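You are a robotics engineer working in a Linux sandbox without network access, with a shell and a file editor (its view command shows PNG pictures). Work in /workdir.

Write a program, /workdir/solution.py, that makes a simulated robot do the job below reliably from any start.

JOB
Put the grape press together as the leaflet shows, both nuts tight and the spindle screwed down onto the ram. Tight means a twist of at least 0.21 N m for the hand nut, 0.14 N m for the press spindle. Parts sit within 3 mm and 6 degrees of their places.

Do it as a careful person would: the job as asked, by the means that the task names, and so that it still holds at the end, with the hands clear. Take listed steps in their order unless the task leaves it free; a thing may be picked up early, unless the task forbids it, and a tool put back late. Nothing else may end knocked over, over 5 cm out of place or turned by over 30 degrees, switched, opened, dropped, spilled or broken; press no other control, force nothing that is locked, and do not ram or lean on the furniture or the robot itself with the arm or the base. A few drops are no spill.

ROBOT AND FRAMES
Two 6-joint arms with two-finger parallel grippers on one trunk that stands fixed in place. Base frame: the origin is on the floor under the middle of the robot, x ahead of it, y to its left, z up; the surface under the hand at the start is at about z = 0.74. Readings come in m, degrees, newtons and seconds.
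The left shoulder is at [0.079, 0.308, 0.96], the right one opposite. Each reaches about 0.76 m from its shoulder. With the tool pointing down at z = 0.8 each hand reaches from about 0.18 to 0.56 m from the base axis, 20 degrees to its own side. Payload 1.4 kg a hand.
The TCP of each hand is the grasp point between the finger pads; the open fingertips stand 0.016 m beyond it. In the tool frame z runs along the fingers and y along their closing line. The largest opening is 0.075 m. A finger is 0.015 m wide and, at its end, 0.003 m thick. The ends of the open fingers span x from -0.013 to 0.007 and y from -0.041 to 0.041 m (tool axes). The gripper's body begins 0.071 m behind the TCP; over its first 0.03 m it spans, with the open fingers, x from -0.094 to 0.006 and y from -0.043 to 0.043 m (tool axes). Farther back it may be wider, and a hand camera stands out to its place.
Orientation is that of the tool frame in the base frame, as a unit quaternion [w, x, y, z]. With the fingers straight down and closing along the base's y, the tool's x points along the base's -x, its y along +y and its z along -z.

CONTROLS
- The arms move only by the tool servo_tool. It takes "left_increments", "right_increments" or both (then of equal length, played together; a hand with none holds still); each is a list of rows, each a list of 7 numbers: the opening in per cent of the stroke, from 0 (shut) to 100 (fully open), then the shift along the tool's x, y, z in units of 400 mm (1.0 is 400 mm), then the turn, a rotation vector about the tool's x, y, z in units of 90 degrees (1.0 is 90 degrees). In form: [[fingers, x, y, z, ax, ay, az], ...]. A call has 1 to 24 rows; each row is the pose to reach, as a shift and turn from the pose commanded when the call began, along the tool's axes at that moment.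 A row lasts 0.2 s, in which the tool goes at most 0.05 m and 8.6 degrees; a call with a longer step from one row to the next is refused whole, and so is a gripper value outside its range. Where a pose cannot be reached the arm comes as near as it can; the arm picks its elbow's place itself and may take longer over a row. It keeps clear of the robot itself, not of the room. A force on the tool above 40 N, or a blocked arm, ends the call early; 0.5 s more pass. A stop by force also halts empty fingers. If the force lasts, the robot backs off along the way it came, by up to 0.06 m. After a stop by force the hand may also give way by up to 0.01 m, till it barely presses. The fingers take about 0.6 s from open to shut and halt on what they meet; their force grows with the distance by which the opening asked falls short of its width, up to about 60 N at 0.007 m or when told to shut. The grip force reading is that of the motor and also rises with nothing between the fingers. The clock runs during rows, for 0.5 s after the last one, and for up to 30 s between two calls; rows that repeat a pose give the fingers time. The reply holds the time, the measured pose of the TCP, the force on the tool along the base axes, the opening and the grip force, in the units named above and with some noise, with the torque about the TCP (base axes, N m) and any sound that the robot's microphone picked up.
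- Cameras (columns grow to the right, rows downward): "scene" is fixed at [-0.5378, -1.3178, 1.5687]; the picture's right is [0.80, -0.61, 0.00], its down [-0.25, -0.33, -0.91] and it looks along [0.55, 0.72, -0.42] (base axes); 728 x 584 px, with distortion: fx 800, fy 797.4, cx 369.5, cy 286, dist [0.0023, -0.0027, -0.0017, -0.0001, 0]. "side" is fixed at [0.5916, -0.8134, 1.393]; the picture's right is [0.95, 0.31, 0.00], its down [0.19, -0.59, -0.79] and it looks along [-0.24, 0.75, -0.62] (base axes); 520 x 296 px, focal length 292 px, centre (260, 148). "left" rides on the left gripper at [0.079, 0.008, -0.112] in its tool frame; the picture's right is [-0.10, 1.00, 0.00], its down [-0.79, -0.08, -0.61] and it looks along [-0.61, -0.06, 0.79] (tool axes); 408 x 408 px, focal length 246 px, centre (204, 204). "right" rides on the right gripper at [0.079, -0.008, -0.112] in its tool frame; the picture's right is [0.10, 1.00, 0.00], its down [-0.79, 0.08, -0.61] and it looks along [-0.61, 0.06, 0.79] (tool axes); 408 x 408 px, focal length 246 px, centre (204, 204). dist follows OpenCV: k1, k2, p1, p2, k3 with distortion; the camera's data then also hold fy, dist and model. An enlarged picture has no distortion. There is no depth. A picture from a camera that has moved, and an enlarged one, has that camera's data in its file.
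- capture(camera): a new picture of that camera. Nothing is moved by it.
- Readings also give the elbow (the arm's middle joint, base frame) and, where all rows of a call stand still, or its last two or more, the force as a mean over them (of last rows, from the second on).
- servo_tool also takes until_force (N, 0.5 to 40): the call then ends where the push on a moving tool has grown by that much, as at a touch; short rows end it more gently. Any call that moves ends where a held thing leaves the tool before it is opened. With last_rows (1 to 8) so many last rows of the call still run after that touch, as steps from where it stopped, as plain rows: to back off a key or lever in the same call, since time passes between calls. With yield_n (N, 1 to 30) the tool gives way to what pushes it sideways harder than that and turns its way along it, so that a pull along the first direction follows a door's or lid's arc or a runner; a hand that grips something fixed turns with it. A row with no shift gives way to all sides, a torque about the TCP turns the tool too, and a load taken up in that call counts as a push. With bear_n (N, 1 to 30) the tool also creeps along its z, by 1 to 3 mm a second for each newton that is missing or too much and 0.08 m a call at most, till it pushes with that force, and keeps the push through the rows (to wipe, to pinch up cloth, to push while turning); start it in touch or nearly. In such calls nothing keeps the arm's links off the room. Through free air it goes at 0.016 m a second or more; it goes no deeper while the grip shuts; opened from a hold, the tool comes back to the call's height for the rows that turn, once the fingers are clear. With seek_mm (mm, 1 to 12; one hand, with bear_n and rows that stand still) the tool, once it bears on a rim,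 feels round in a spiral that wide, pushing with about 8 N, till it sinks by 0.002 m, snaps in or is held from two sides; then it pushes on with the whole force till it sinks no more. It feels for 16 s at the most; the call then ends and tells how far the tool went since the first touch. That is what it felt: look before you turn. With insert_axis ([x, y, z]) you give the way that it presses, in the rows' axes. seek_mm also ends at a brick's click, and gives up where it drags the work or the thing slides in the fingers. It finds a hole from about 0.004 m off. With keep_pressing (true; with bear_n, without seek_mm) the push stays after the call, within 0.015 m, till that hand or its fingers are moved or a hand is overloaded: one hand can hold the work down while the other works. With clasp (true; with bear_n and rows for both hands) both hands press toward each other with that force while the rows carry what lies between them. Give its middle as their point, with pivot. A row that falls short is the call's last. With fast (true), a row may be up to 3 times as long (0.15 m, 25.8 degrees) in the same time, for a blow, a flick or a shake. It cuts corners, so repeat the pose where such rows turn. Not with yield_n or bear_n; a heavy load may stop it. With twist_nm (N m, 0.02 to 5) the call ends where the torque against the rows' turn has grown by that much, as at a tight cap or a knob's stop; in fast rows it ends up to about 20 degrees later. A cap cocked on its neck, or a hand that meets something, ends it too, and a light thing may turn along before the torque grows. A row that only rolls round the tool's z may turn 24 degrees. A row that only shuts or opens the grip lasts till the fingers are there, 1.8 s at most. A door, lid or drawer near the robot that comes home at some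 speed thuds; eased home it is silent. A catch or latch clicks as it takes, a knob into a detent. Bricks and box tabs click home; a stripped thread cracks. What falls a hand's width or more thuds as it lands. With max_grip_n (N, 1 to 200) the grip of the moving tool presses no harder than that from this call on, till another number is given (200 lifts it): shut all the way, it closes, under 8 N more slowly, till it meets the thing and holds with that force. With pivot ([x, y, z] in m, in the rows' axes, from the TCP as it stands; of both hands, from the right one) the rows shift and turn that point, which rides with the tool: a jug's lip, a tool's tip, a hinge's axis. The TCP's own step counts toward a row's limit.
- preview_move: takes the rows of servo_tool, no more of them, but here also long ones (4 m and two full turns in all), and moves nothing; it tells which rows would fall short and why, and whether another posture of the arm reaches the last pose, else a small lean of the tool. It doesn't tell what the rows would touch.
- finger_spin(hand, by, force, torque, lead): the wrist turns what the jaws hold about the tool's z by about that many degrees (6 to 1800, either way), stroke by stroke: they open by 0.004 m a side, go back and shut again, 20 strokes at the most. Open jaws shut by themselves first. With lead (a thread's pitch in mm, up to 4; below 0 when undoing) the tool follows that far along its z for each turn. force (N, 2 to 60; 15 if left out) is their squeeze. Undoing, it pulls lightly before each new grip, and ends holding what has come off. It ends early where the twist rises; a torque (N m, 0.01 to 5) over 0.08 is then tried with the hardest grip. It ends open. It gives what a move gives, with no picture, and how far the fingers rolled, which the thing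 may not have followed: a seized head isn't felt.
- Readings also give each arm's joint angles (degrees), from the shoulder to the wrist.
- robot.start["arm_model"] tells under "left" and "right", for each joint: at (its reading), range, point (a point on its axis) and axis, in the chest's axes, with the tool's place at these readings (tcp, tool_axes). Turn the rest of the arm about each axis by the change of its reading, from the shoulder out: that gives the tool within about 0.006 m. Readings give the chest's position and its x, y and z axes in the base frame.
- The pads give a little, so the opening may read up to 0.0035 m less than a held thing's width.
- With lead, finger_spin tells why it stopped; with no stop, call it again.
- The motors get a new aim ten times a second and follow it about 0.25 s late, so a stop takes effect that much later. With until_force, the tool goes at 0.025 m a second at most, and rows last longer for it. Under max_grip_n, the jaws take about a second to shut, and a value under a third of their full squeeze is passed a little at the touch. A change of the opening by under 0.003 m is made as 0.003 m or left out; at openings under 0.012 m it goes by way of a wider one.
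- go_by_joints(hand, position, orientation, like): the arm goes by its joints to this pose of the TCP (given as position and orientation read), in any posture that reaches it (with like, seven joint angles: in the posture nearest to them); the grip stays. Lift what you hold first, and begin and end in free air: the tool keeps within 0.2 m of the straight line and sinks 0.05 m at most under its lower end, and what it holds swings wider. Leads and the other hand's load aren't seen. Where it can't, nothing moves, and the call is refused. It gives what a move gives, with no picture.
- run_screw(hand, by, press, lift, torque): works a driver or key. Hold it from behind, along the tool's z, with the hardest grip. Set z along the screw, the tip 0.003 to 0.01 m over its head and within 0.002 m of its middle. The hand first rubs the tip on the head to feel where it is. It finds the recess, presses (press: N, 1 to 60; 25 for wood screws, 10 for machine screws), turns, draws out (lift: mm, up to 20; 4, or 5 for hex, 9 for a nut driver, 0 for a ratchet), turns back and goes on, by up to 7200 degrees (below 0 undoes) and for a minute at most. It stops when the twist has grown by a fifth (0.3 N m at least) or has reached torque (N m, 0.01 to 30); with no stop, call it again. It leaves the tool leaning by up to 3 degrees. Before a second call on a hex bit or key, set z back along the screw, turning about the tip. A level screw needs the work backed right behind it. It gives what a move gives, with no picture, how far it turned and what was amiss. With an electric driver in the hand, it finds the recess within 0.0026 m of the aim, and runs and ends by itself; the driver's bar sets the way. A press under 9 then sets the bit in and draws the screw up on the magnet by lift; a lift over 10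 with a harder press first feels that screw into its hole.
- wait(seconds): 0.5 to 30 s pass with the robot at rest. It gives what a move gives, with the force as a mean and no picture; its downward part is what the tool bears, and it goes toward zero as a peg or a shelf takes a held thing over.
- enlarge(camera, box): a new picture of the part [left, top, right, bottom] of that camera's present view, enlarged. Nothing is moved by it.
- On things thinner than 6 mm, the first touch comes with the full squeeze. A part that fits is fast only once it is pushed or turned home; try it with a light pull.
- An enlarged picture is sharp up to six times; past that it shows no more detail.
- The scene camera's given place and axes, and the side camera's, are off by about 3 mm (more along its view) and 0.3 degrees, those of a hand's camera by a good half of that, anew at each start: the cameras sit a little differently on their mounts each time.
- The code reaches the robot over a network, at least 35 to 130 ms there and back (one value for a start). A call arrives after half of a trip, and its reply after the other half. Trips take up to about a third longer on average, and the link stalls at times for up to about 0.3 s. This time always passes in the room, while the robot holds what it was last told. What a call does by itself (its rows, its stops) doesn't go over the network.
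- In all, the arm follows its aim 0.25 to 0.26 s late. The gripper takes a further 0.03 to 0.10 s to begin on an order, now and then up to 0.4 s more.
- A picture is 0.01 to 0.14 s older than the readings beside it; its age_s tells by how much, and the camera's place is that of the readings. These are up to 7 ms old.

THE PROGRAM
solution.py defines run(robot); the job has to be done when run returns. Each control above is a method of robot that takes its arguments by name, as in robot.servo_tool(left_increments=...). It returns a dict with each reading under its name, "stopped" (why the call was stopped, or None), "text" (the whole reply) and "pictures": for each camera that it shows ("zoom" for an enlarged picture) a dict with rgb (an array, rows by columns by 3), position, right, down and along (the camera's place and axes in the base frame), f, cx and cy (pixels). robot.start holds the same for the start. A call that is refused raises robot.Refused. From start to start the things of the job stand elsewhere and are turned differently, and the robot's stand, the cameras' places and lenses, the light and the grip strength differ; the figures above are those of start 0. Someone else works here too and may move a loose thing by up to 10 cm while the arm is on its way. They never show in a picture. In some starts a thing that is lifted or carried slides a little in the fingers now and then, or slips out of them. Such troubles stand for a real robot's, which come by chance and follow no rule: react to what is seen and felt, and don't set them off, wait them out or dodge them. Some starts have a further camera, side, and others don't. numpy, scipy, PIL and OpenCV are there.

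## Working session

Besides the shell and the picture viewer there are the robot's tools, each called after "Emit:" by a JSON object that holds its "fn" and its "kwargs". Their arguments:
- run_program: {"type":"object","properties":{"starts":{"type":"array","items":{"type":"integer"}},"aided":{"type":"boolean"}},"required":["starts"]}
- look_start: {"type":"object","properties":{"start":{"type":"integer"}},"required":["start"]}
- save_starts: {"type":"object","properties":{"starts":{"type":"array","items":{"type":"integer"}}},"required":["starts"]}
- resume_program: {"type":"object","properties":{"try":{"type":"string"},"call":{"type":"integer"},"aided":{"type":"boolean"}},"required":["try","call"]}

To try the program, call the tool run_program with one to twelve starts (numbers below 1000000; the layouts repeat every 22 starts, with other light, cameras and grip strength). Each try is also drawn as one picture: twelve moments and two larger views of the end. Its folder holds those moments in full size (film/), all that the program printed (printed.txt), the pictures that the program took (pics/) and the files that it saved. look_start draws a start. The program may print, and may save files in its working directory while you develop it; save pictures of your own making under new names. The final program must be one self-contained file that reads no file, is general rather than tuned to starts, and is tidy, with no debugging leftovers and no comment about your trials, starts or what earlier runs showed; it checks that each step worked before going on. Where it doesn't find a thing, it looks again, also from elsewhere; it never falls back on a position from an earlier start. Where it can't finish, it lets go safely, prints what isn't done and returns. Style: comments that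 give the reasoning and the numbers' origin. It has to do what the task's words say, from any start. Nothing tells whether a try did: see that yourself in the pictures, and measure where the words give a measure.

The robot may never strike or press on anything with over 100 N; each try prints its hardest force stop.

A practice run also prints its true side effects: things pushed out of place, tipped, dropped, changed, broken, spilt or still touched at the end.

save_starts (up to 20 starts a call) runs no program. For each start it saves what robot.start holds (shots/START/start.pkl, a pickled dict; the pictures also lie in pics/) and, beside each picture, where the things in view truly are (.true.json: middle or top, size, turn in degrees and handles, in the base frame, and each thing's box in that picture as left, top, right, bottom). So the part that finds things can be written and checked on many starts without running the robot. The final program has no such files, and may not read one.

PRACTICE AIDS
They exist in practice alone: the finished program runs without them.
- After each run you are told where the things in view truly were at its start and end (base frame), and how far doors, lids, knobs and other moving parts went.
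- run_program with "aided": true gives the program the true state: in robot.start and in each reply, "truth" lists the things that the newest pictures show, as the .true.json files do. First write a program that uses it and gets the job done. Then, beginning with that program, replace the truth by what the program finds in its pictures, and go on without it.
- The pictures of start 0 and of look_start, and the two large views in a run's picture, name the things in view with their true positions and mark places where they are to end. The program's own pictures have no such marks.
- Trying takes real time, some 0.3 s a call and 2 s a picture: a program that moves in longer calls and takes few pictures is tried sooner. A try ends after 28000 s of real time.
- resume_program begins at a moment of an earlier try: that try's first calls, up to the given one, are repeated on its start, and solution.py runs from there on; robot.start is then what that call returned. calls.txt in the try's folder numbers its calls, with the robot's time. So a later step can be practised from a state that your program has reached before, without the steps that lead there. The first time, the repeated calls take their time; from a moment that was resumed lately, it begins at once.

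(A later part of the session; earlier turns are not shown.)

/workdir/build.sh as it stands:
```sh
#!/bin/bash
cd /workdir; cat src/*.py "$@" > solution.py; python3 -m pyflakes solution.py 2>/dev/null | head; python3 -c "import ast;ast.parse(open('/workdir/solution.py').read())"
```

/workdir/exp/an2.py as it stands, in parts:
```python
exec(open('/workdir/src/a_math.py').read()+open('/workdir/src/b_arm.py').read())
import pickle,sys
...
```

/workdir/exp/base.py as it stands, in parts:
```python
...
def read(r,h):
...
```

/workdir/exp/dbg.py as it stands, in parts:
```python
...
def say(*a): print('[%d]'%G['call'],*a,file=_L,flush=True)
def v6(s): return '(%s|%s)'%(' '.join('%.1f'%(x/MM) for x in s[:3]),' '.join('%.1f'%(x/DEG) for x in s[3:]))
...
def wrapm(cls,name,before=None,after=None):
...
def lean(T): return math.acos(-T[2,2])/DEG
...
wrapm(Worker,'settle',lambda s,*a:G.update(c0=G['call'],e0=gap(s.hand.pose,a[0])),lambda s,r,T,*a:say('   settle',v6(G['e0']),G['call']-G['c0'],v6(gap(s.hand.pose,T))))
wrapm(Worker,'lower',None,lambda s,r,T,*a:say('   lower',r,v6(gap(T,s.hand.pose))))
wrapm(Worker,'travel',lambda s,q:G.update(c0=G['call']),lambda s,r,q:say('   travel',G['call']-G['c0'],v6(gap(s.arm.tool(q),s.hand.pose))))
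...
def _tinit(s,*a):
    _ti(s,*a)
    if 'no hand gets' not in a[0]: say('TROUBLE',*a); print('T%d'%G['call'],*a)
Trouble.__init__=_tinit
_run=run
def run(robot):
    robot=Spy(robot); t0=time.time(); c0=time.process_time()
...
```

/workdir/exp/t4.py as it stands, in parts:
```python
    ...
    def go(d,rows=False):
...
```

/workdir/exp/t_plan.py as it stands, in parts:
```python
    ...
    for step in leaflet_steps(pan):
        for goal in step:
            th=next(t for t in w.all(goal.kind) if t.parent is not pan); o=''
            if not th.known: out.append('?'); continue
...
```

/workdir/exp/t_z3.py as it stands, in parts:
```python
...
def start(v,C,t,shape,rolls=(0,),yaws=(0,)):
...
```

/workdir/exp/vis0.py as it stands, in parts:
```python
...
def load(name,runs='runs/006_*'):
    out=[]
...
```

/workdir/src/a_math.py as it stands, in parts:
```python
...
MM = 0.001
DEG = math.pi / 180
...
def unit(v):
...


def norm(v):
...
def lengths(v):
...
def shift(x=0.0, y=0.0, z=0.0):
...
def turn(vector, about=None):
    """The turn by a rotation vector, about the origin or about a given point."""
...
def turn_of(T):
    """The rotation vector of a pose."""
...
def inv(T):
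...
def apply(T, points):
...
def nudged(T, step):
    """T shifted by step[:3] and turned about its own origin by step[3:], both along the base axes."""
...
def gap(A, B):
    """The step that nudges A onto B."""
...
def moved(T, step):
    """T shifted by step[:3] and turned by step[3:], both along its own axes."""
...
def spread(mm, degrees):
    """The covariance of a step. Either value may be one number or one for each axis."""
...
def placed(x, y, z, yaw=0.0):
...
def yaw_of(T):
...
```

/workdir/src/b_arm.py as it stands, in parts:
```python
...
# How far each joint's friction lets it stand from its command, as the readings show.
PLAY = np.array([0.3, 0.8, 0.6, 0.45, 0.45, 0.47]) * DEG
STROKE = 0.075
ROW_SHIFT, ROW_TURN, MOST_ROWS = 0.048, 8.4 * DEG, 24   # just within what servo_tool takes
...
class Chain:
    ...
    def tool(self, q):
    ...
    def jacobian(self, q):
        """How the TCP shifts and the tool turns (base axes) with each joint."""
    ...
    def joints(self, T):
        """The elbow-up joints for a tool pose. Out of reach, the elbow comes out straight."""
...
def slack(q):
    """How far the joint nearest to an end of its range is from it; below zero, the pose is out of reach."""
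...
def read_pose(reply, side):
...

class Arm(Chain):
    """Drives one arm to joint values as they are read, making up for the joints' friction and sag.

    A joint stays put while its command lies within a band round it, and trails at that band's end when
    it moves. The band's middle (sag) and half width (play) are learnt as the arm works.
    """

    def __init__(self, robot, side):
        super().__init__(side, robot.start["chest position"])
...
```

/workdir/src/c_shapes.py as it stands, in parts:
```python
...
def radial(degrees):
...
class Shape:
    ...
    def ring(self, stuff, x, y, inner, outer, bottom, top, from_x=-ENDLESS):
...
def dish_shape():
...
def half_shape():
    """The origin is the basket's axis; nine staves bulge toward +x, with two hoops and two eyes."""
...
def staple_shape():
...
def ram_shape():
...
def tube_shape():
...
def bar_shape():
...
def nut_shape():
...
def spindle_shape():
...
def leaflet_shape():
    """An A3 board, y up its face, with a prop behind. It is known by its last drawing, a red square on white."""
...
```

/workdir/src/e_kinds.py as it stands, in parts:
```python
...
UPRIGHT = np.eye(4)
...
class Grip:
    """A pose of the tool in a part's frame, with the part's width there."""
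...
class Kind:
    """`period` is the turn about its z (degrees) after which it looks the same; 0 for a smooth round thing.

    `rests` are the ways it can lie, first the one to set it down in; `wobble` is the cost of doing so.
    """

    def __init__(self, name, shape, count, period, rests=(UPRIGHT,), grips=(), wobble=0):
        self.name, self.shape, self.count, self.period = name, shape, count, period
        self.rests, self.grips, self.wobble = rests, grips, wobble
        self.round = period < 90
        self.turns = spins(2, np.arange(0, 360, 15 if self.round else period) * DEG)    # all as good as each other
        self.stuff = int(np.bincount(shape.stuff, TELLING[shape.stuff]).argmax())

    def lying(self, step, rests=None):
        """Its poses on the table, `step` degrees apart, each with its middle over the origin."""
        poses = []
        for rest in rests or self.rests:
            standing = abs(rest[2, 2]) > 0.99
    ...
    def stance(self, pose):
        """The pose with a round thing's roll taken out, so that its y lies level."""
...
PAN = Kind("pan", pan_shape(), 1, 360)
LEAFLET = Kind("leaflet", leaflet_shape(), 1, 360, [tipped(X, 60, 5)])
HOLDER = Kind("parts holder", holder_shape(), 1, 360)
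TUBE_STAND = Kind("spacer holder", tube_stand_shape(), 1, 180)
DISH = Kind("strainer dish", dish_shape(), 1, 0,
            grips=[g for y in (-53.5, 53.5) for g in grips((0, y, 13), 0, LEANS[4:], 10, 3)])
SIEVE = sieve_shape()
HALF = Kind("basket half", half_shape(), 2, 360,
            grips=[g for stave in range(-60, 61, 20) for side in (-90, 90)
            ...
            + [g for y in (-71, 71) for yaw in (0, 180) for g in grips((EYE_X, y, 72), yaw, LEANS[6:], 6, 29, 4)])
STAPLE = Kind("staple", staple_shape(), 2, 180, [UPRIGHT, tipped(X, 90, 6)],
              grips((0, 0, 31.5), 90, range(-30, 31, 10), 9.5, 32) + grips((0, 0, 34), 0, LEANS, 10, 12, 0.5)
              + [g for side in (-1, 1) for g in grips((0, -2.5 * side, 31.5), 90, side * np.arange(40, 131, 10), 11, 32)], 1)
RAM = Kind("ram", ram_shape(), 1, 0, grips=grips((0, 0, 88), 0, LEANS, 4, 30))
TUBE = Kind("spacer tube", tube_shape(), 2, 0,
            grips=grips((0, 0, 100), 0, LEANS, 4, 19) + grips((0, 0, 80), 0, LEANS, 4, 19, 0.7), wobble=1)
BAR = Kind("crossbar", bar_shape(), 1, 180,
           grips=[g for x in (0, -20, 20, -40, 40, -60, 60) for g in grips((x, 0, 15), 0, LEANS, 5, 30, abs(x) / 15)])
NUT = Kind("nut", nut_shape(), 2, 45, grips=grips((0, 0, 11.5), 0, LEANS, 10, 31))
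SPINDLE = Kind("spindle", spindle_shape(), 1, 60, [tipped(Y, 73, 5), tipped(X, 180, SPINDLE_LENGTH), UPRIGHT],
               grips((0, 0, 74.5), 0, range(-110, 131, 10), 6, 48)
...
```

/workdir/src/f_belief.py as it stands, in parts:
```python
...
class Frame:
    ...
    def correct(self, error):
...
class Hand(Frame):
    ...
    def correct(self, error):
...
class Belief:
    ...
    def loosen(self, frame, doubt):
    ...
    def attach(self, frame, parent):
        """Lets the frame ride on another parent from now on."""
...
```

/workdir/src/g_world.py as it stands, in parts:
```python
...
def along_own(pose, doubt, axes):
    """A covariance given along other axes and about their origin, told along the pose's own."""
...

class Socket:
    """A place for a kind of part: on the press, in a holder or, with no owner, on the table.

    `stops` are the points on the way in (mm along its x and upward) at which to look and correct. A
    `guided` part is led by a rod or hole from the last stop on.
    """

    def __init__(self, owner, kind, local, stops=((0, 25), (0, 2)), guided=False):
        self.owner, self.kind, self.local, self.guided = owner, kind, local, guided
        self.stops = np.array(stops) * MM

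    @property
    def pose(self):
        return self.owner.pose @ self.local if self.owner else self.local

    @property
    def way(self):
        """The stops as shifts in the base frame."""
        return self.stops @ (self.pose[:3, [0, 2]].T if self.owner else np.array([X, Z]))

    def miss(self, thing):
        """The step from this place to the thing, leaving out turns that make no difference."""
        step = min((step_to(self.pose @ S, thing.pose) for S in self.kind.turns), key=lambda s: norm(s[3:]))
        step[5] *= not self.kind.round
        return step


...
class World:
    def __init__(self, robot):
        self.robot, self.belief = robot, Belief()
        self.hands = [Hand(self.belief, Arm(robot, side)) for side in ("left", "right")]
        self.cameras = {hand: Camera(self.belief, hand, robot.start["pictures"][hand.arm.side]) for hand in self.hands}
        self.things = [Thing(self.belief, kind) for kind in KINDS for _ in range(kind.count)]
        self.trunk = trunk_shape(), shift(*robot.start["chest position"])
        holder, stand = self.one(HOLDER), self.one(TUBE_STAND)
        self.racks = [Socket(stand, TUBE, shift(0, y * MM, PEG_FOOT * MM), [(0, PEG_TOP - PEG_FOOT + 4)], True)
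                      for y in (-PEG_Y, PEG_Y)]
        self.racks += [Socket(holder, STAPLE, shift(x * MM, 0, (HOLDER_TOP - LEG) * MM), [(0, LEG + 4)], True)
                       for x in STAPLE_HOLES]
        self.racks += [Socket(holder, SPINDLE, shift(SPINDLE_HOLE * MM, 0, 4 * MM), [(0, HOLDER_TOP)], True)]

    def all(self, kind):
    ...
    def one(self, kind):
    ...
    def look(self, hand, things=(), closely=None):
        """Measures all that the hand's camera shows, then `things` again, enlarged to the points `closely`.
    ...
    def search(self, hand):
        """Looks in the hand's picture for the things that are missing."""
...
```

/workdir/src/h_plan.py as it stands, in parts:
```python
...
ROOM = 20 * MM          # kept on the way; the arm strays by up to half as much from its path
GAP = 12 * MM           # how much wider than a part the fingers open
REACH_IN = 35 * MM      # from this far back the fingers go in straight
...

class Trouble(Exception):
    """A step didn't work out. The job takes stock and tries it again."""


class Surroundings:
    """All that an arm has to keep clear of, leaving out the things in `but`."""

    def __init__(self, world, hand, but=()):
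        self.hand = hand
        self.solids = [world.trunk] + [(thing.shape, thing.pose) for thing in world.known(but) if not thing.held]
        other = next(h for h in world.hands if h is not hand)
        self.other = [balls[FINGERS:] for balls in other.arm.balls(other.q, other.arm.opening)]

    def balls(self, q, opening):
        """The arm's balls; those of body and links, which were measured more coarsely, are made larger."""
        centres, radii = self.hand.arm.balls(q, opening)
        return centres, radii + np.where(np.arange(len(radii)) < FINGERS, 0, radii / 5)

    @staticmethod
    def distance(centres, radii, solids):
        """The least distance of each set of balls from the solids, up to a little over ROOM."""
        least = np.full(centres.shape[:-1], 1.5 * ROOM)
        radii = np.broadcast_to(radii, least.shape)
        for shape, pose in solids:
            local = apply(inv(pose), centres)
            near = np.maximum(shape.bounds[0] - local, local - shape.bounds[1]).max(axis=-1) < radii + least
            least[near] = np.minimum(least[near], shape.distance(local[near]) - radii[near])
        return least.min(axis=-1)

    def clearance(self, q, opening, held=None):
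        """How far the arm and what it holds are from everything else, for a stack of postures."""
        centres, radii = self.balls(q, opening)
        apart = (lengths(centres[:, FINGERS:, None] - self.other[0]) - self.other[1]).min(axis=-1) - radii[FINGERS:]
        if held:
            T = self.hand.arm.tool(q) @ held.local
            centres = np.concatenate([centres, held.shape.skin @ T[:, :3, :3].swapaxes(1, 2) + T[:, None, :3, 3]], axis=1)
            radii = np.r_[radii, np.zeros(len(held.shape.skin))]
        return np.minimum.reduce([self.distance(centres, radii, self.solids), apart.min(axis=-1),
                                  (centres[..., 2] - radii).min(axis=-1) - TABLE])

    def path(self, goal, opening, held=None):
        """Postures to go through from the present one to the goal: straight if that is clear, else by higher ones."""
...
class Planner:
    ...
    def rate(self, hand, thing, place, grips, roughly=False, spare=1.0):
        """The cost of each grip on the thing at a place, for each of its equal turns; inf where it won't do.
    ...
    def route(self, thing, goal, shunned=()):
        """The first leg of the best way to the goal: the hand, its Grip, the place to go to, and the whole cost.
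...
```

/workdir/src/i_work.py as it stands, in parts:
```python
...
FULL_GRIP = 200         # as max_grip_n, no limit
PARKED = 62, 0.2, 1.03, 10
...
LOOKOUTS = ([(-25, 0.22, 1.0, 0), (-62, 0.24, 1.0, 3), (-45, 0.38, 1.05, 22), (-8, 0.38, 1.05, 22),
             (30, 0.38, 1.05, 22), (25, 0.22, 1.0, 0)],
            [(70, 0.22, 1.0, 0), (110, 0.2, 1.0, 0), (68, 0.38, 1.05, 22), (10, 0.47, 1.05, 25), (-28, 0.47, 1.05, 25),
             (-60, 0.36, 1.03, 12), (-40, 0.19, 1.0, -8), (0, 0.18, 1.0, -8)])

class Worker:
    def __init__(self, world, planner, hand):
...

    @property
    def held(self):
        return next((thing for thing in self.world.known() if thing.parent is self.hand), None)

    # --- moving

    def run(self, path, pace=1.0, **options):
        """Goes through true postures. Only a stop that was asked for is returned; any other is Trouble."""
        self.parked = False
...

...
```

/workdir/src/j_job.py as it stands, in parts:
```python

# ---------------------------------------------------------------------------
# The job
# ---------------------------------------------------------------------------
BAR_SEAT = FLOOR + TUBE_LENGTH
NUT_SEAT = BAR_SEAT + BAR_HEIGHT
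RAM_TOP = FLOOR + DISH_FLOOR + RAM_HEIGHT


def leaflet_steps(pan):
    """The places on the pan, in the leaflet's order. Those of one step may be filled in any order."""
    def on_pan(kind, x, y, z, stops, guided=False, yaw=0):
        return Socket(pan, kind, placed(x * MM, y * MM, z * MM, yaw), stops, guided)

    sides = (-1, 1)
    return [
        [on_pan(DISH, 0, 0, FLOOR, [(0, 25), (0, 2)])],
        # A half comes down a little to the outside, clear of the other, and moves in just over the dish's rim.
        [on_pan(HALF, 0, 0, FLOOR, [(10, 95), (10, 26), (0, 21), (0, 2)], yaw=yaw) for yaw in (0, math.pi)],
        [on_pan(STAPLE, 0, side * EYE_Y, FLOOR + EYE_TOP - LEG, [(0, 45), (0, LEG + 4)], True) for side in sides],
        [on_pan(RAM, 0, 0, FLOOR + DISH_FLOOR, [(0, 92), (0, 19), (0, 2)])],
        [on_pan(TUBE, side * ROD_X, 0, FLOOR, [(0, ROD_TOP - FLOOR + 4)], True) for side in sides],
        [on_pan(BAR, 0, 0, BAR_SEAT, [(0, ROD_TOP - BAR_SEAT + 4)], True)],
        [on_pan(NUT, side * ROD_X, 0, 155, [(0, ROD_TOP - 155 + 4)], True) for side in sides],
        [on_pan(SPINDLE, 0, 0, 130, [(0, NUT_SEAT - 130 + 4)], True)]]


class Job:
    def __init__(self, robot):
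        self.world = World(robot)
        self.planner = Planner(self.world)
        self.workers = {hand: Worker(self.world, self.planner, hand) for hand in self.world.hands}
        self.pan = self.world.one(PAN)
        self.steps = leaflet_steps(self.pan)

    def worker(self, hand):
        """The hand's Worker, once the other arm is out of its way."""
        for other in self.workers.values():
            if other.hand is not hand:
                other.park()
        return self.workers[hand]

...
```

```bash
cd /workdir && python3 - <<'E'
import re
s=open('src/b_arm.py').read()
i=s.index('class Arm(Chain):')
s=s[:i]+'''class Trouble(Exception):
    """A step didn't work out. The job takes stock and tries it again."""


class Arm(Chain):
    """Drives one arm to joint values as they are read, making up for the joints' friction and sag.

    A joint stays put while its command lies within a band round it, and trails at that band's end when
    it moves. The band's middle and half width (play) are learnt as the arm works.
    """

    def __init__(self, robot, side):
        super().__init__(side, robot.start["chest position"])
        self.robot, self.side = robot, side
        self.note(robot.start)
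        self.command = self.read.copy()
        self.width = STROKE                  # the opening asked for
        self.band = np.c_[np.zeros(6), PLAY]
        self.band_doubt = np.tile(np.diag([0.3 * DEG, 0.2 * DEG]) ** 2, (6, 1, 1))
        self.weight, self.lever = 0.0, 0 * Z

    def note(self, reply):
        self.read = read_pose(reply, self.side)
        self.q = self.joints(self.read)
        self.angles = list(reply[self.side + "_joint angles"])
        self.opening = reply[self.side + "_opening"]
        self.torque = np.array(reply[self.side + "_ft_torque"])

    def arrived(self, reply, command, expected=None):
        """Takes in the reply to a move. True if it was stopped by what was `expected`; other stops are Trouble."""
        self.note(reply)
        stopped = reply["stopped"]
        self.command = self.read.copy() if stopped else command     # as the robot has it
        if stopped and not (expected and expected in stopped):
            raise Trouble(f"the {self.side} arm was stopped: {stopped}")
        return bool(stopped)

    def send(self, poses, widths=None, **options):
        """Commands the poses, a row each. True if they were ended by the twist that was asked for."""
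        plan = list(zip(poses, widths or [self.width] * len(poses)))
        for first in range(0, len(plan), MOST_ROWS):
            part = plan[first:first + MOST_ROWS]
            steps = [(inv(self.command) @ T, width) for T, width in part]
            rows = [[100 * width / STROKE, *(D[:3, 3] / 0.4), *(turn_of(D) / (90 * DEG))] for D, width in steps]
            reply = self.robot.servo_tool(**{self.side + "_increments": np.array(rows).tolist()}, **options)
            command, self.width = part[-1]
            if self.arrived(reply, command, "twist" if "twist_nm" in options else None):
                return True
        return False

    def rows_through(self, commands, pace=1.0):
        """Poses through the joint commands, as few as rows of `pace` times the full length allow."""
        poses, q = [self.command], self.joints(self.command)
        for goal in commands:
            for count in itertools.count(1):
                more = list(self.tool(np.linspace(q, goal, count + 1)[1:]))
                steps = np.array([gap(A, B) for A, B in zip(poses[-1:] + more, more)])
                if max(lengths(steps[:, :3]).max() / ROW_SHIFT, lengths(steps[:, 3:]).max() / ROW_TURN) <= pace:
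                    break
            poses, q = poses + more, goal
        return poses[1:]

    def carry(self, mass, point=(0, 0, 0)):
        """Tells the arm what it bears from now on, and where in the tool frame."""
        self.weight, self.lever = 9.81 * mass, np.array(point)
        self.band_doubt[1:4, 0, 0] += (0.2 * DEG) ** 2

    def sag(self, q):
        """How far the command has to lie from each joint for it to be in the middle of its band."""
        lift = np.r_[Z, np.cross(self.tool(q)[:3, :3] @ self.lever, Z)] * self.weight
        return self.band[:, 0] + lift @ self.jacobian(q) / STIFFNESS

    def lead(self, path):
        """Commands for a joint path, each at the end of the band toward which its joint moves."""
        play = self.band[:, 1]
        ahead = np.clip(self.joints(self.command) - self.q - self.sag(self.q), -play, play)
        commands, last = [], self.q
        for q in path:
            moving = np.abs(q - last) > STIR
            ahead = np.where(moving, play * np.sign(q - last), ahead)
            if not commands:
                commands.append(last + self.sag(last) + ahead)      # takes up the play, so all joints start together
            last = np.where(moving, q, last)
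            commands.append(last + self.sag(last) + ahead)
        return commands

    def follow(self, path, pace=1.0, **options):
        """Moves along a joint path."""
        far = min(1.0, norm(path[-1] - self.q) / (60 * DEG))
        self.band_doubt += far * np.diag([0.2 * DEG, 0.08 * DEG]) ** 2
        poses = self.rows_through(self.lead(path), pace)
        return self.send(poses + poses[-1:], **options)

    def jump(self, command):
        """A short step by joints: it is truer than rows are, and doesn't build on the last command."""
        T = self.tool(command)
        half = turn_of(T) / 2
        quaternion = [math.cos(norm(half)), *(unit(half) * math.sin(norm(half))).tolist()]
        try:
            reply = self.robot.go_by_joints(hand=self.side, position=T[:3, 3].tolist(), orientation=quaternion,
                                            like=self.angles)
        except self.robot.Refused:
            self.send(self.rows_through([command]))
        else:
            self.arrived(reply, T)

    def step(self, q):
        """One jump toward joint values. How far each joint gets tells where its band ends."""
        before, command = self.q, self.lead([q])[-1]
        self.jump(command)
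        way = np.sign(q - before) * (np.abs(q - before) > STIR)
        # A joint that didn't stir has its band's end a little farther still.
        stuck = (self.q - before) * way < 0.75 * STIR
        surprise = command - self.q - self.sag(self.q) - way * (self.band[:, 1] - 2 * STIR * stuck)
        for k in np.flatnonzero(way):
            h, P = np.array([1, way[k]]), self.band_doubt[k] + np.diag([0.05 * DEG, 0.01 * DEG]) ** 2
            gain = P @ h / (h @ P @ h + (0.13 * DEG) ** 2)
            self.band[k] += gain * surprise[k]
            self.band_doubt[k] = P - np.outer(gain, h @ P)
        self.band[:, 1] = np.clip(self.band[:, 1], 0.3 * PLAY, 3 * PLAY)

    def settle(self, q, within, tip=(0, 0, 0)):
        """Corrects in free air until `tip` (tool frame) is read that near its place, sideways.

        Height counts half as much, and a turn by a lever of 0.04 m.
        """
        goal = self.tool(q) @ shift(*tip)
        for _ in range(6):
            error = gap(self.read @ shift(*tip), goal)
            if max(norm(error[:2]), abs(error[2]) / 2, 0.04 * norm(error[3:])) < within:
                break
            self.step(q)

    def relax(self):
        """Puts the command in the middle of the friction band, so that the arm pushes on nothing."""
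        self.jump(self.q + self.sag(self.q))

    def fingers(self, width, **options):
        self.send([self.command], [min(width, STROKE)], **options)
'''
s=s.replace('''PLAY = np.array([0.3, 0.8, 0.6, 0.45, 0.45, 0.47]) * DEG
''','''PLAY = np.array([0.2, 0.8, 0.5, 0.45, 0.45, 0.47]) * DEG
STIR = 0.04 * DEG                                   # less than this, a joint isn't asked to move
STIFFNESS = np.array([80, 80, 80, 10, 10, 10])      # N m per radian, from how far a push bends the arm
''')
open('src/b_arm.py','w').write(s)

s=open('src/h_plan.py').read()
s=s.replace('''class Trouble(Exception):
    """A step didn't work out. The job takes stock and tries it again."""


''','')
open('src/h_plan.py','w').write(s)

s=open('src/e_kinds.py').read()
s=s.replace('''    `rests` are the ways it can lie, first the one to set it down in; `wobble` is the cost of doing so.
    """

    def __init__(self, name, shape, count, period, rests=(UPRIGHT,), grips=(), wobble=0):
        self.name, self.shape, self.count, self.period = name, shape, count, period
''','''    `rests` are the ways it can lie, first the one to set it down in; `wobble` is the cost of doing so.
    `mass` (kg) is reckoned from how far it makes the arm sag.
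    """

    def __init__(self, name, shape, count, period, mass=0.0, rests=(UPRIGHT,), grips=(), wobble=0):
        self.name, self.shape, self.count, self.period, self.mass = name, shape, count, period, mass
''')
s=s.replace('leaflet_shape(), 1, 360, [tipped','leaflet_shape(), 1, 360, rests=[tipped')
for a,b in (('dish_shape(), 1, 0,','0.06,'),('half_shape(), 2, 360,','0.17,'),('staple_shape(), 2, 180,','0.03,'),('ram_shape(), 1, 0,','0.12,'),('tube_shape(), 2, 0,','0.05,'),('bar_shape(), 1, 180,','0.2,'),('nut_shape(), 2, 45,','0.02,'),('spindle_shape(), 1, 60,','0.07,')):
    assert a in s; s=s.replace(a,a+' '+b)
open('src/e_kinds.py','w').write(s)

s=open('src/g_world.py').read()
s=s.replace('''    `stops` are the points on the way in (mm along its x and upward) at which to look and correct. A
    `guided` part is led by a rod or hole from the last stop on.
    """

    def __init__(self, owner, kind, local, stops=((0, 25), (0, 2)), guided=False):
''','''    `stops` are the points on the way in at which to look and correct: mm along its x, mm upward, and how
    near the part has to be there. A `guided` part is led by a rod or hole from the last stop on.
    """

    def __init__(self, owner, kind, local, stops=((0, 25, 6), (0, 7, 4)), guided=False):
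''')
s=s.replace("return self.stops @ (self.pose","return self.stops[:, :2] @ (self.pose")
s=s.replace('''class Socket:
    """A place''','''def over(depth):
    """The stops for a part that a rod or hole takes over `depth` mm above its seat."""
    return (0, depth + 11, 2.5), (0, depth + 3, 0.8)


class Socket:
    """A place''')
s=s.replace("[(0, PEG_TOP - PEG_FOOT + 4)]","over(PEG_TOP - PEG_FOOT)").replace("[(0, LEG + 4)]","over(LEG)").replace("[(0, HOLDER_TOP)]","over(HOLDER_TOP - 4)")
open('src/g_world.py','w').write(s)
E
grep -n "load_changed\|\.stops" src/*.py | head
```

```text
src/g_world.py:37:                          self.socket.stops / MM, self.socket.guided)
src/g_world.py:68:        self.stops = np.array(stops) * MM
src/g_world.py:77:        return self.stops[:, :2] @ (self.pose[:3, [0, 2]].T if self.owner else np.array([X, Z]))
src/i_work.py:139:        self.arm.load_changed()
src/i_work.py:151:        self.arm.load_changed()
```

```bash
cd /workdir && python3 - <<'E'
s=open('src/i_work.py').read()
i=s.index('class Worker:')
s=s[:i]+'''CREEP = 3.6 * MM       # a step in tight spots
LIGHT_GRIP = 10         # N; the pads then slip on a knob before the twist can do harm


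class Worker:
    def __init__(self, world, planner, hand):
        self.world, self.planner, self.hand, self.arm = world, planner, hand, hand.arm
        self.parked = False

    @property
    def held(self):
        return next((thing for thing in self.world.known() if thing.parent is self.hand), None)

    # --- moving

    def joints(self, poses):
        """What the joints read when the tool truly is at these poses."""
        q = self.arm.joints(np.array(poses)) - self.hand.offset
        if slack(q).min() < -2 * DEG:
            raise Trouble(f"the {self.arm.side} arm doesn't reach")
        self.parked = False
        return q

    def slide(self, T, step=10 * MM):
        """Takes the tool straight to a pose, by `step` a row. It strays by a few mm."""
        way = gap(self.hand.pose, T)
        count = math.ceil(max(norm(way[:3]), 0.15 * norm(way[3:]), 1e-6) / step)
        self.arm.follow(self.joints([nudged(self.hand.pose, way * (k + 1) / count) for k in range(count)]))

    def creep(self, T, way):
        """Takes the tool from `way` off a pose to that pose, in steps that each correct the last.

        Returns how far it is left behind. The arm is soft, so if something is in the way the tool just
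        lags, pushing with about a newton for every 3 mm; what is then learnt of its friction is void.
        """
        learnt, lag = (self.arm.band.copy(), self.arm.band_doubt.copy()), 0
        for share in np.linspace(1, 0, math.ceil(norm(way) / CREEP) + 1)[1:]:
            self.arm.step(self.joints(shift(*way * share) @ T))
            lag = gap(T, self.hand.pose)[:3] @ unit(way)
            if lag > share * norm(way) + 1.6 * CREEP:
                break
        self.arm.band, self.arm.band_doubt = learnt
        return lag

    def settle(self, T, within, tip=(0, 0, 0)):
        self.arm.settle(self.joints(T), within, tip)

    def travel(self, q):
        held, self.parked = self.held, False
        for via in Surroundings(self.world, self.hand).path(q, max(self.arm.opening, self.arm.width), held):
            self.arm.follow([via - self.hand.offset], 0.7 if held else 1.0)

    def roomy(self, T):
        """The nearest pose over T, straight up or up toward the shoulder, that has room to come and go."""
        inward = unit((self.arm.base - T[:3, 3]) * (X + Y))
        around, best = Surroundings(self.world, self.hand), []
        for way in (Z, Z + 0.5 * inward, Z + 1.5 * inward):
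            rises = np.arange(0, 0.12, 0.008) / norm(way)
            poses = np.array([shift(*way * rise) @ T for rise in rises])
            q = self.arm.joints(poses)
            room = around.clearance(q, max(self.arm.opening, self.arm.width), self.held)
            reached = slack(q - self.hand.offset) > min(2 * DEG, slack(q[0] - self.hand.offset) - DEG)
            passable = np.minimum.accumulate(reached & (room > min(room[0], 5 * MM) - 1.5 * MM))
            best += zip(np.minimum(room, ROOM)[passable] - 0.05 * rises[passable] * norm(way) ** 2, poses[passable])
        return max(best, key=lambda entry: entry[0])[1]

    def rise(self):
        T = self.roomy(self.hand.pose)
        if norm(gap(self.hand.pose, T)) > 4 * MM:
            self.slide(T)

    def posture(self, heading, distance, height, lean):
        yaw = self.arm.sign * heading * DEG
        place = self.arm.base[:2] + distance * radial(yaw / DEG)[:2]
        return self.arm.joints(placed(*place, height, yaw) @ turn(Y * (180 - lean) * DEG))

    def park(self):
        if not self.parked:
            self.rise()
            self.travel(self.posture(*PARKED))
            self.parked = True

    # --- looking

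    def study(self, thing, place=None):
        """Measures a thing closely, and with it what it is to be put on."""
        points = apply(thing.pose, thing.shape.skin)
        owner = place and place.owner
        base = {other for other in self.world.known([thing]) if owner and other.root is owner.root}
        if place and place.guided:
            points = np.vstack([points, points - Z * 0.02])
        seen = self.world.look(self.hand, base | {thing}, np.vstack([points + 0.012, points - 0.012]))
        if thing not in seen and thing.held:
            # It may have swung about the line between the pads.
            self.world.belief.loosen(thing, along_own(thing.pose, spread((4, 1, 4), (3, 12, 3)), self.hand.pose))
            seen = self.world.look(self.hand, base | {thing}, np.vstack([points + 0.025, points - 0.025]))
        if thing not in seen or (owner and not base & seen):
            raise Trouble(f"the {(owner if thing in seen else thing).kind.name} isn't seen where it should be")

    # --- taking and putting

    def best_turn(self, thing, place, grip):
        costs = self.planner.rate(self.hand, thing, place, [grip], spare=0.3)[0]
        if costs.min() == np.inf:
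            raise Trouble(f"no room for the hand at the {thing.kind.name}")
        return thing.kind.turns[costs.argmin()]

    def reach_for(self, thing, grip, spin):
        """Brings the open fingers round a thing. `spin` is the one of its equal turns to take it by."""
        def target(back):
            return thing.place.pose @ spin @ grip.pose @ shift(0, 0, -back)

        planned, known = target(0), self.world.known()
        self.arm.width = min(grip.width + GAP, STROKE)
        self.travel(self.arm.joints(self.roomy(target(REACH_IN))))
        self.study(thing)
        if len(self.world.known()) < len(known) or norm(gap(planned, target(0)) * [1, 1, 1, 0.1, 0.1, 0.1]) > 20 * MM:
            raise Trouble("something has been moved")
        self.slide(target(0.6 * REACH_IN))
        self.settle(target(0.6 * REACH_IN), 1.5 * MM)
        self.study(thing)
        self.slide(target(0), 5 * MM)
        self.settle(target(0), 1.2 * MM)

    def pick(self, thing, grip):
        place, belief = thing.place, self.world.belief
        spin = self.best_turn(thing, place, grip)
        self.reach_for(thing, grip, spin)
        self.arm.fingers(0, max_grip_n=FULL_GRIP)
        if abs(self.arm.opening - grip.square.width + 1.5 * MM) > 5 * MM:
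            self.let_go(grip.width)
            raise Trouble(f"the fingers didn't shut on the {thing.kind.name} as they should")
        # The pads bring the part to their middle and square it up; along them it stays where it was.
        error = inv(thing.place.pose @ spin @ grip.square.pose) @ self.hand.pose
        squared = np.r_[error[:3, 3], turn_of(error)] * [0, 1, 0, 1, 0, 1]
        belief.attach(thing, self.hand)
        thing.local, thing.socket = moved(UPRIGHT, squared) @ thing.local, None
        doubt = spread(1, (2.5, 2, 2.5)) + np.outer(squared, squared) / 3
        belief.loosen(thing, along_own(thing.pose, doubt, self.hand.pose))
        self.arm.carry(thing.kind.mass, apply(thing.local, thing.shape.middle))
        start = self.hand.pose
        for stop in place.way[::-1] if place.owner and not place.guided else place.way[:1]:
            self.slide(shift(*stop) @ start, 8 * MM)
        self.rise()
        self.study(thing)

    def let_go(self, width):
        """Opens the fingers and draws them back."""
        self.arm.carry(0)
        self.arm.relax()
        self.arm.fingers(width + GAP)
        self.slide(self.hand.pose @ shift(0, 0, -REACH_IN), 7 * MM)

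    def put(self, thing, place):
        spin = self.best_turn(thing, place, thing.grip)

        def target(stop):
            return shift(*stop) @ place.pose @ spin @ thing.grip.pose

        def line_up(stop, within):
            for _ in range(4):
                self.study(thing, place)
                off = gap(self.hand.pose @ inv(thing.grip.pose), shift(*stop) @ place.pose @ spin)
                if max(norm(off[:2]), abs(off[2]) / 2, thing.shape.radius * abs(off[5]), 0.04 * norm(off[3:])) < within:
                    break
                self.settle(target(stop), 0.8 * within, thing.local[:3, 3])
                # Over a short way the readings are as good as another look.
                if norm(off[:3]) < 3 * within:
                    break

        def go_in(aside):
            last = None
            for stop, within in zip(place.way, place.stops[:, 2]):
                stop = stop + aside * place.guided
                if last is None or norm(last - stop) > 15 * MM:
                    self.slide(target(stop), 8 * MM)
                    self.settle(target(stop), within, thing.local[:3, 3])
                elif self.creep(target(stop), last - stop) > CREEP:
                    return False
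                line_up(stop, within)
                last = stop
            return self.lower(target(aside * place.guided), last - aside * place.guided)

        self.travel(self.arm.joints(self.roomy(target(place.way[0]))))
        self.study(thing, place)
        # What the pictures say may be a millimetre off, so later tries aim a little to each side.
        for aside in (0 * X, 0 * X, X, -X, Y, -Y):
            if go_in(aside * 1.2 * MM):
                break
            self.slide(shift(0, 0, 8 * MM) @ self.hand.pose, 4 * MM)
        else:
            self.slide(target(place.way[0]), 8 * MM)
            raise Trouble(f"the {thing.kind.name} doesn't go down into its place")
        belief, width = self.world.belief, thing.grip.width
        belief.attach(thing, place.owner)
        thing.socket = place if place.owner else None
        belief.loosen(thing, spread(1.5, 1.5))
        self.let_go(width)
        self.study(thing, place)
        self.rise()

    def lower(self, T, way):
        """Lowers a part from `way` over its seat until it stands on it. False if it is held up."""
        height = norm(way)
        if height > 25 * MM:
            if self.creep(shift(*way - Z * 3 * CREEP) @ T, Z * 3 * CREEP) > 1.3 * CREEP:
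                return False
            # From here on the rod leads it.
            for height in np.linspace(height - 3 * CREEP, 5 * MM, 2 + int(height / 0.05))[1:]:
                self.slide(shift(*unit(way) * height) @ T, 6 * MM)
                if gap(T, self.hand.pose)[2] > height + 10 * MM:
                    return False
        beyond = 2.5 * MM
        return self.creep(shift(0, 0, -beyond) @ T, unit(way) * (height + beyond)) < beyond + 2.5 * MM

    # --- screwing

    def screw(self, thing, thread, grip, angles):
        """Turns a knob down its thread in strokes through `angles`, and tightens it."""
        def poses(angles):
            top, left = thing.place.pose, max(0, (inv(thread.pose) @ thing.pose)[2, 3])
            axis = placed(*thread.pose[:2, 3], top[2, 3], yaw_of(top))
            return [axis @ placed(0, 0, -min(left, thread.pitch * abs(angle - angles[0]) / math.tau) * (angles[0] > angles[-1]), angle)
                    @ grip.pose for angle in angles]

        self.reach_for(thing, grip, turn(Z * angles[0]))
        for stroke in range(60):
            self.arm.fingers(0, max_grip_n=LIGHT_GRIP)
            before = self.hand.pose
            seated = self.arm.follow(self.joints(poses(angles)[1:]), twist_nm=0.15)
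            reached = angles[np.argmin([norm(gap(T, self.hand.pose)[3:]) for T in poses(angles)])]
            say('stroke', stroke, seated, reached / DEG, self.arm.torque, self.arm.opening / MM, v6(gap(poses(angles)[list(angles).index(reached)], self.hand.pose)))
            thing.local = thing.local @ placed(0, 0, thread.pitch * (reached - angles[0]) / math.tau, reached - angles[0])
            self.world.belief.loosen(thing, spread(0.1, (0.1, 0.1, 20)))
            if seated:
                self.tighten(thing, thread)
                break
            self.arm.fingers(grip.width + GAP)
            self.arm.follow(self.joints(poses(angles[angles >= reached][::-1])))
            if stroke % 3 == 2:
                self.study(thing, thread)
            self.settle(poses(angles)[0], 2.5 * MM)
        self.let_go(grip.width)
        self.study(thing, thread)
        self.rise()

    def tighten(self, thing, thread):
        self.arm.relax()
        self.arm.fingers(0, max_grip_n=45)
        for k in range(14):
            self.arm.jump(self.arm.joints(turn(-Z * 0.7 * DEG, self.arm.command[:3, 3]) @ self.arm.command))
            say('tighten', k, np.round(self.arm.torque, 2).tolist(), 'yaw %.2f' % (yaw_of(self.arm.read) / DEG))
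            if abs(self.arm.torque[2]) > 0.6:
                break
'''
open('src/i_work.py','w').write(s)

s=open('src/g_world.py').read()
s=s.replace('''    @property
    def held(self):
        return self.known and isinstance''','''    @property
    def root(self):
        """The thing at the bottom of those that it sits on."""
        return self.parent.root if isinstance(self.parent, Thing) else self

    @property
    def held(self):
        return self.known and isinstance''')
open('src/g_world.py','w').write(s)

s=open('src/h_plan.py').read()
s+='''
    def strokes(self, thing, thread):
        """The hand, the Grip and the turns to go through, clockwise, that screw a knob down in few and easy strokes."""
        kind, options = thing.kind, []
        wide = [Grip(grip.pose, min(grip.width + GAP, STROKE - GAP), grip.cost) for grip in kind.grips if grip.width > 0.03]
        ends = [Socket(None, kind, kind.stance(pose), [(0, 0, 0)]) for pose in (thing.pose, thread.pose)]
        for hand in self.world.hands:
            costs = np.maximum(*[self.rate(hand, thing, place, wide) for place in ends])
            for (grip, row), first, count in itertools.product(zip(wide, costs), range(len(kind.turns)), range(3, 14)):
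                run = first - np.arange(count)
                options.append((row[run].mean() + 12 / (count - 1), hand, grip, run * math.tau / len(kind.turns)))
        cost, *best = min(options, key=lambda option: option[0])
        if cost == np.inf:
            raise Trouble(f"no hand can turn the {kind.name}")
        return best
'''
open('src/h_plan.py','w').write(s)

open('src/j_job.py','w').write('''

# ---------------------------------------------------------------------------
# The job
# ---------------------------------------------------------------------------
BAR_SEAT = FLOOR + TUBE_LENGTH
NUT_SEAT = BAR_SEAT + BAR_HEIGHT
RAM_TOP = FLOOR + DISH_FLOOR + RAM_HEIGHT
NUT_START, SPINDLE_START = 155, 130     # how far they slide down before their threads catch
TRIES = 10


class EyePair(Socket):
    """A staple's place follows the two eyes as they truly stand."""

    def __init__(self, pan, halves, side):
        super().__init__(pan, STAPLE, shift(0, side * EYE_Y * MM, (FLOOR + EYE_TOP - LEG) * MM), over(LEG), True)
        self.halves = halves

    @property
    def pose(self):
        both = np.array([(EYE_X, y, EYE_TOP - LEG) for y in (-EYE_Y, EYE_Y)]) * MM
        eyes = np.vstack([apply(inv(self.owner.pose) @ half.pose, both) for half in self.halves])
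        first, second = sorted(eyes[np.argsort(lengths(eyes - self.local[:3, 3]))[:2]].tolist())
        (x, y, _), (dx, dy, _) = np.add(first, second) / 2, np.subtract(second, first)
        return self.owner.pose @ placed(x, y, self.local[2, 3], math.atan2(dy, dx))


class Thread(Socket):
    """Where a knob is when it is tight. `start` is the place that it is screwed down from."""

    def __init__(self, owner, kind, x, tight, caught, top, pitch, torque):
        super().__init__(owner, kind, shift(x * MM, 0, tight * MM), guided=True)
        self.start = Socket(owner, kind, shift(x * MM, 0, caught * MM), over(top - caught), True)
        self.pitch, self.torque, self.tight = pitch * MM, torque, False


def leaflet_steps(world):
    """The places in the press, in the leaflet's order. Those of one step may be filled in any order."""
    pan, bar, sides = world.one(PAN), world.one(BAR), (-1, 1)

    def on_pan(kind, x, z, stops, guided=False, yaw=0):
        return Socket(pan, kind, placed(x * MM, 0, z * MM, yaw), stops, guided)

    # A half has 2 to 3 mm of room between the dish (17 mm high) and the pan's ring (11.6 mm). It comes
    # down a little to the outside, clear of the dish and the other half, and moves in over the ring.
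    sideways = (12, 95, 4), (12, 27, 2), (12, 14.5, 2), (0, 14.5, 1), (0, 2, 0.9)
    return [[on_pan(DISH, 0, FLOOR, [(0, 25, 4), (0, 11, 2.5), (0, 2, 0.8)])],
            [on_pan(HALF, 0, FLOOR, sideways, yaw=yaw) for yaw in (0, math.pi)],
            [EyePair(pan, world.all(HALF), side) for side in sides],
            [on_pan(RAM, 0, FLOOR + DISH_FLOOR, [(0, 92, 2.5), (0, 26, 2), (0, 16.5, 1.3), (0, 2, 0.9)])],
            [on_pan(TUBE, side * ROD_X, FLOOR, over(ROD_TOP - FLOOR), True) for side in sides],
            [on_pan(BAR, 0, BAR_SEAT, over(ROD_TOP - BAR_SEAT), True)],
            [Thread(pan, NUT, side * ROD_X, NUT_SEAT, NUT_START, ROD_TOP, 1.25, 0.21) for side in sides],
            [Thread(bar, SPINDLE, 0, RAM_TOP - BAR_SEAT, SPINDLE_START - BAR_SEAT, BAR_HEIGHT, 3, 0.14)]]


class Job:
    def __init__(self, robot):
        self.world = World(robot)
        self.planner = Planner(self.world)
        self.workers = {hand: Worker(self.world, self.planner, hand) for hand in self.world.hands}
        self.steps = leaflet_steps(self.world)
        self.shunned = {thing: [] for thing in self.world.things}

    def worker(self, hand):
        """The hand's Worker, once the other arm is out of its way."""
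        for other in self.workers.values():
            if other.hand is not hand:
                other.park()
        return self.workers[hand]

    def survey(self):
        """Looks from one place after another until all things are found."""
        for lookouts in LOOKOUTS:
            for hand in sorted(self.workers, key=lambda hand: self.workers[hand].parked):
                for lookout in lookouts:
                    if all(thing.known for thing in self.world.things):
                        return
                    worker = self.worker(hand)
                    if not worker.held:
                        worker.arm.width = 10 * MM
                    worker.rise()
                    worker.travel(worker.posture(*lookout))
                    self.world.look(hand)
                    self.world.search(hand)

    def seated(self, goal):
        """Whether a part sits in the place, with a margin to the 3 mm and 6 degrees allowed."""
        thing = self.world.sitter(goal)
        if not thing:
            return False
        miss = goal.miss(thing)
        return goal.guided or (norm(miss[:3]) < 2.2 * MM and norm(miss[3:]) < 4 * DEG)

    def fill(self, goal):
        """Brings a part to its place in the press."""
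        for _ in range(10):
            if self.seated(goal):
                return
            sitter = self.world.sitter(goal)
            loose = [thing for thing in self.world.all(goal.kind) if thing.known and thing.root is not goal.owner.root]
            routes = []
            for thing in [sitter] if sitter else [thing for thing in loose if thing.held] or loose:
                try:
                    routes.append((*self.planner.route(thing, goal, self.shunned[thing]), thing))
                except Trouble:
                    continue
            if not routes:
                raise Trouble(f"no {goal.kind.name} can be brought to its place")
            hand, grip, place, _, thing = min(routes, key=lambda route: route[3])
            worker = self.worker(hand)
            if thing.held:
                worker.put(thing, place)
            else:
                self.shunned[thing].append((hand, grip.square))
                worker.pick(thing, grip)
                self.shunned[thing].pop()
        raise Trouble(f"the {goal.kind.name} doesn't stay in its place")

    def complete(self, goal):
        if not isinstance(goal, Thread):
            return self.fill(goal)
        self.fill(goal.start)
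        thing = self.world.sitter(goal.start)
        hand, grip, angles = self.planner.strokes(thing, goal)
        self.worker(hand).screw(thing, goal, grip, angles)

    def take_stock(self):
        for worker in self.workers.values():
            thing = worker.held
            if thing and worker.arm.opening < 1.5 * MM:
                thing.known = False
                worker.arm.carry(0)

    def do(self):
        for worker in self.workers.values():
            worker.park()
        self.survey()
        for step in self.steps:
            for goal in sorted(step, key=lambda goal: -apply(goal.pose, goal.kind.shape.middle)[0]):
                self.achieve(goal)
        for worker in self.workers.values():
            worker.park()

    def achieve(self, goal):
        for _ in range(3):
            try:
                self.survey()
                return self.complete(goal)
            except Trouble:
                self.take_stock()
        raise Trouble("giving up")


def run(robot):
    Job(robot).do()
''')

s=open('exp/dbg.py').read()
s=s.replace("wrapm(Worker,'lower',","wrapm(Worker,'creep',lambda s,*a:G.update(c0=G['call']),lambda s,r,T,w:say('   creep',w/MM,G['call']-G['c0'],'lag %.1f'%(r/MM),v6(gap(T,s.hand.pose))))\nwrapm(Worker,'screw',lambda s,t,th,g,a:say('SCREW',s.arm.side,t.kind.name,'lean %.0f'%lean(g.pose),a[[0,-1]]/DEG,'t=%.0f'%G['t']))\nwrapm(Worker,'lower',")
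s=s.replace("if 'no hand gets' not in a[0]","if 'no hand gets' not in a[0]")
s=s.replace("_run=run\n",'''import io,base64,zlib
def _consts():
    c={'SIEVE':SIEVE}
    for i,k in enumerate(KINDS):
        c['k%d'%i]=k; c['s%d'%i]=k.shape
        for j,g in enumerate(k.grips): c['g%d_%d'%(i,j)]=g
    return c
def snapshot(job,name):
    ids={id(v):k for k,v in _consts().items()}; ids[id(job.world.robot)]='robot'
    for k,v in list(globals().items()):
        if isinstance(v,type) and v.__module__==Job.__module__: ids[id(v)]='C:'+k
    class P(pickle.Pickler):
        def persistent_id(s,o): return ids.get(id(o))
    for c in job.world.cameras.values(): c.whole.rgb=c.whole.tones=c.whole.blind=None
    P(open(name,'wb')).dump(job)
def restore(data,robot):
    c=dict(_consts(),robot=robot)
    class U(pickle.Unpickler):
        def persistent_load(s,k): return globals()[k[2:]] if k.startswith('C:') else c[k]
    return U(io.BytesIO(data)).load()
def _snap(s,goal):
    G['job']=s
    if G.get('skip'): return
    say('GOAL',goal.kind.name); snapshot(s,'job%04d.pkl'%G['call'])
_ach=Job.achieve
def achieve(s,goal):
    if getattr(goal,'dev_done',0): return
    _snap(s,goal); _ach(s,goal); goal.dev_done=1
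Job.achieve=achieve
RESUME=None
def _resumed(robot):
    G['call']=RESUME[0]; job=restore(zlib.decompress(base64.b64decode(RESUME[1])),robot); G['job']=job
    if len(RESUME)>2: return RESUME[2](job)
    for step in job.steps:
        for goal in sorted(step, key=lambda goal: -apply(goal.pose, goal.kind.shape.middle)[0]): job.achieve(goal)
    for w in job.workers.values(): w.park()
_run0=run
def _run(robot): return _resumed(robot) if RESUME else _run0(robot)
''')
open('exp/dbg.py','w').write(s)
open('resume.sh','w').write('''#!/bin/bash
# resume.sh RUNDIR CALL [extra.py]
cd /workdir
python3 - "$@" > /tmp/res.py <<'P'
import sys,base64,zlib
print("RESUME=[%d,%r]"%(int(sys.argv[2]),base64.b64encode(zlib.compress(open('runs/%s/job%04d.pkl'%(sys.argv[1],int(sys.argv[2])),'rb').read())).decode()))
P
./build.sh exp/dbg.py /tmp/res.py $3
''')
E
chmod +x resume.sh; ./build.sh exp/dbg.py; sed -i 's/leaflet_steps(pan)/leaflet_steps(w)/; s/^        for goal in step:/        for goal in step:\n            goal=getattr(goal,"start",goal)/; s/t.parent is not pan/t.root is not pan/' exp/t_plan.py; export OMP_NUM_THREADS=1 OPENBLAS_NUM_THREADS=1; python3 exp/t_plan.py 0 1 4; sed -n 1,5p runs/017_start0/calls.txt
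```

```text
0 4s DIS:l0/1.8 HAL:l30/5.3>r50 HAL:l20/3.9 STA:r20/2.6 STA:r40/2.7 RAM:r30/0.7 TUB:l30/0.8 TUB:l40/1.0 CRO:l30/0.9 NUT:r50/1.2 NUT:r20/0.6 SPI:r70/1.5 
1 4s DIS:l0/1.7 HAL:l20/4.3 HAL:l0/1.0 STA:r40/2.6 STA:l10/1.5 RAM:l0/0.1 TUB:l30/0.8 TUB:l30/0.8 CRO:r0/3.1>l20 NUT:r40/3.8>l0 NUT:l50/1.4 SPI:r60/1.3 
4 4s DIS:l0/1.7 HAL:l50/4.3>r0 HAL:l40/2.2 STA:l0/1.3 STA:l20/2.6 RAM:r10/0.2 TUB:l30/0.8 TUB:l30/0.8 CRO:r10/0.3 NUT:r40/0.8 NUT:r0/0.0 SPI:r50/4.1 
1 2.6 s servo_tool
2 5.4 s servo_tool
3 8.7 s servo_tool
4 8.7 s capture
5 8.9 s capture
```

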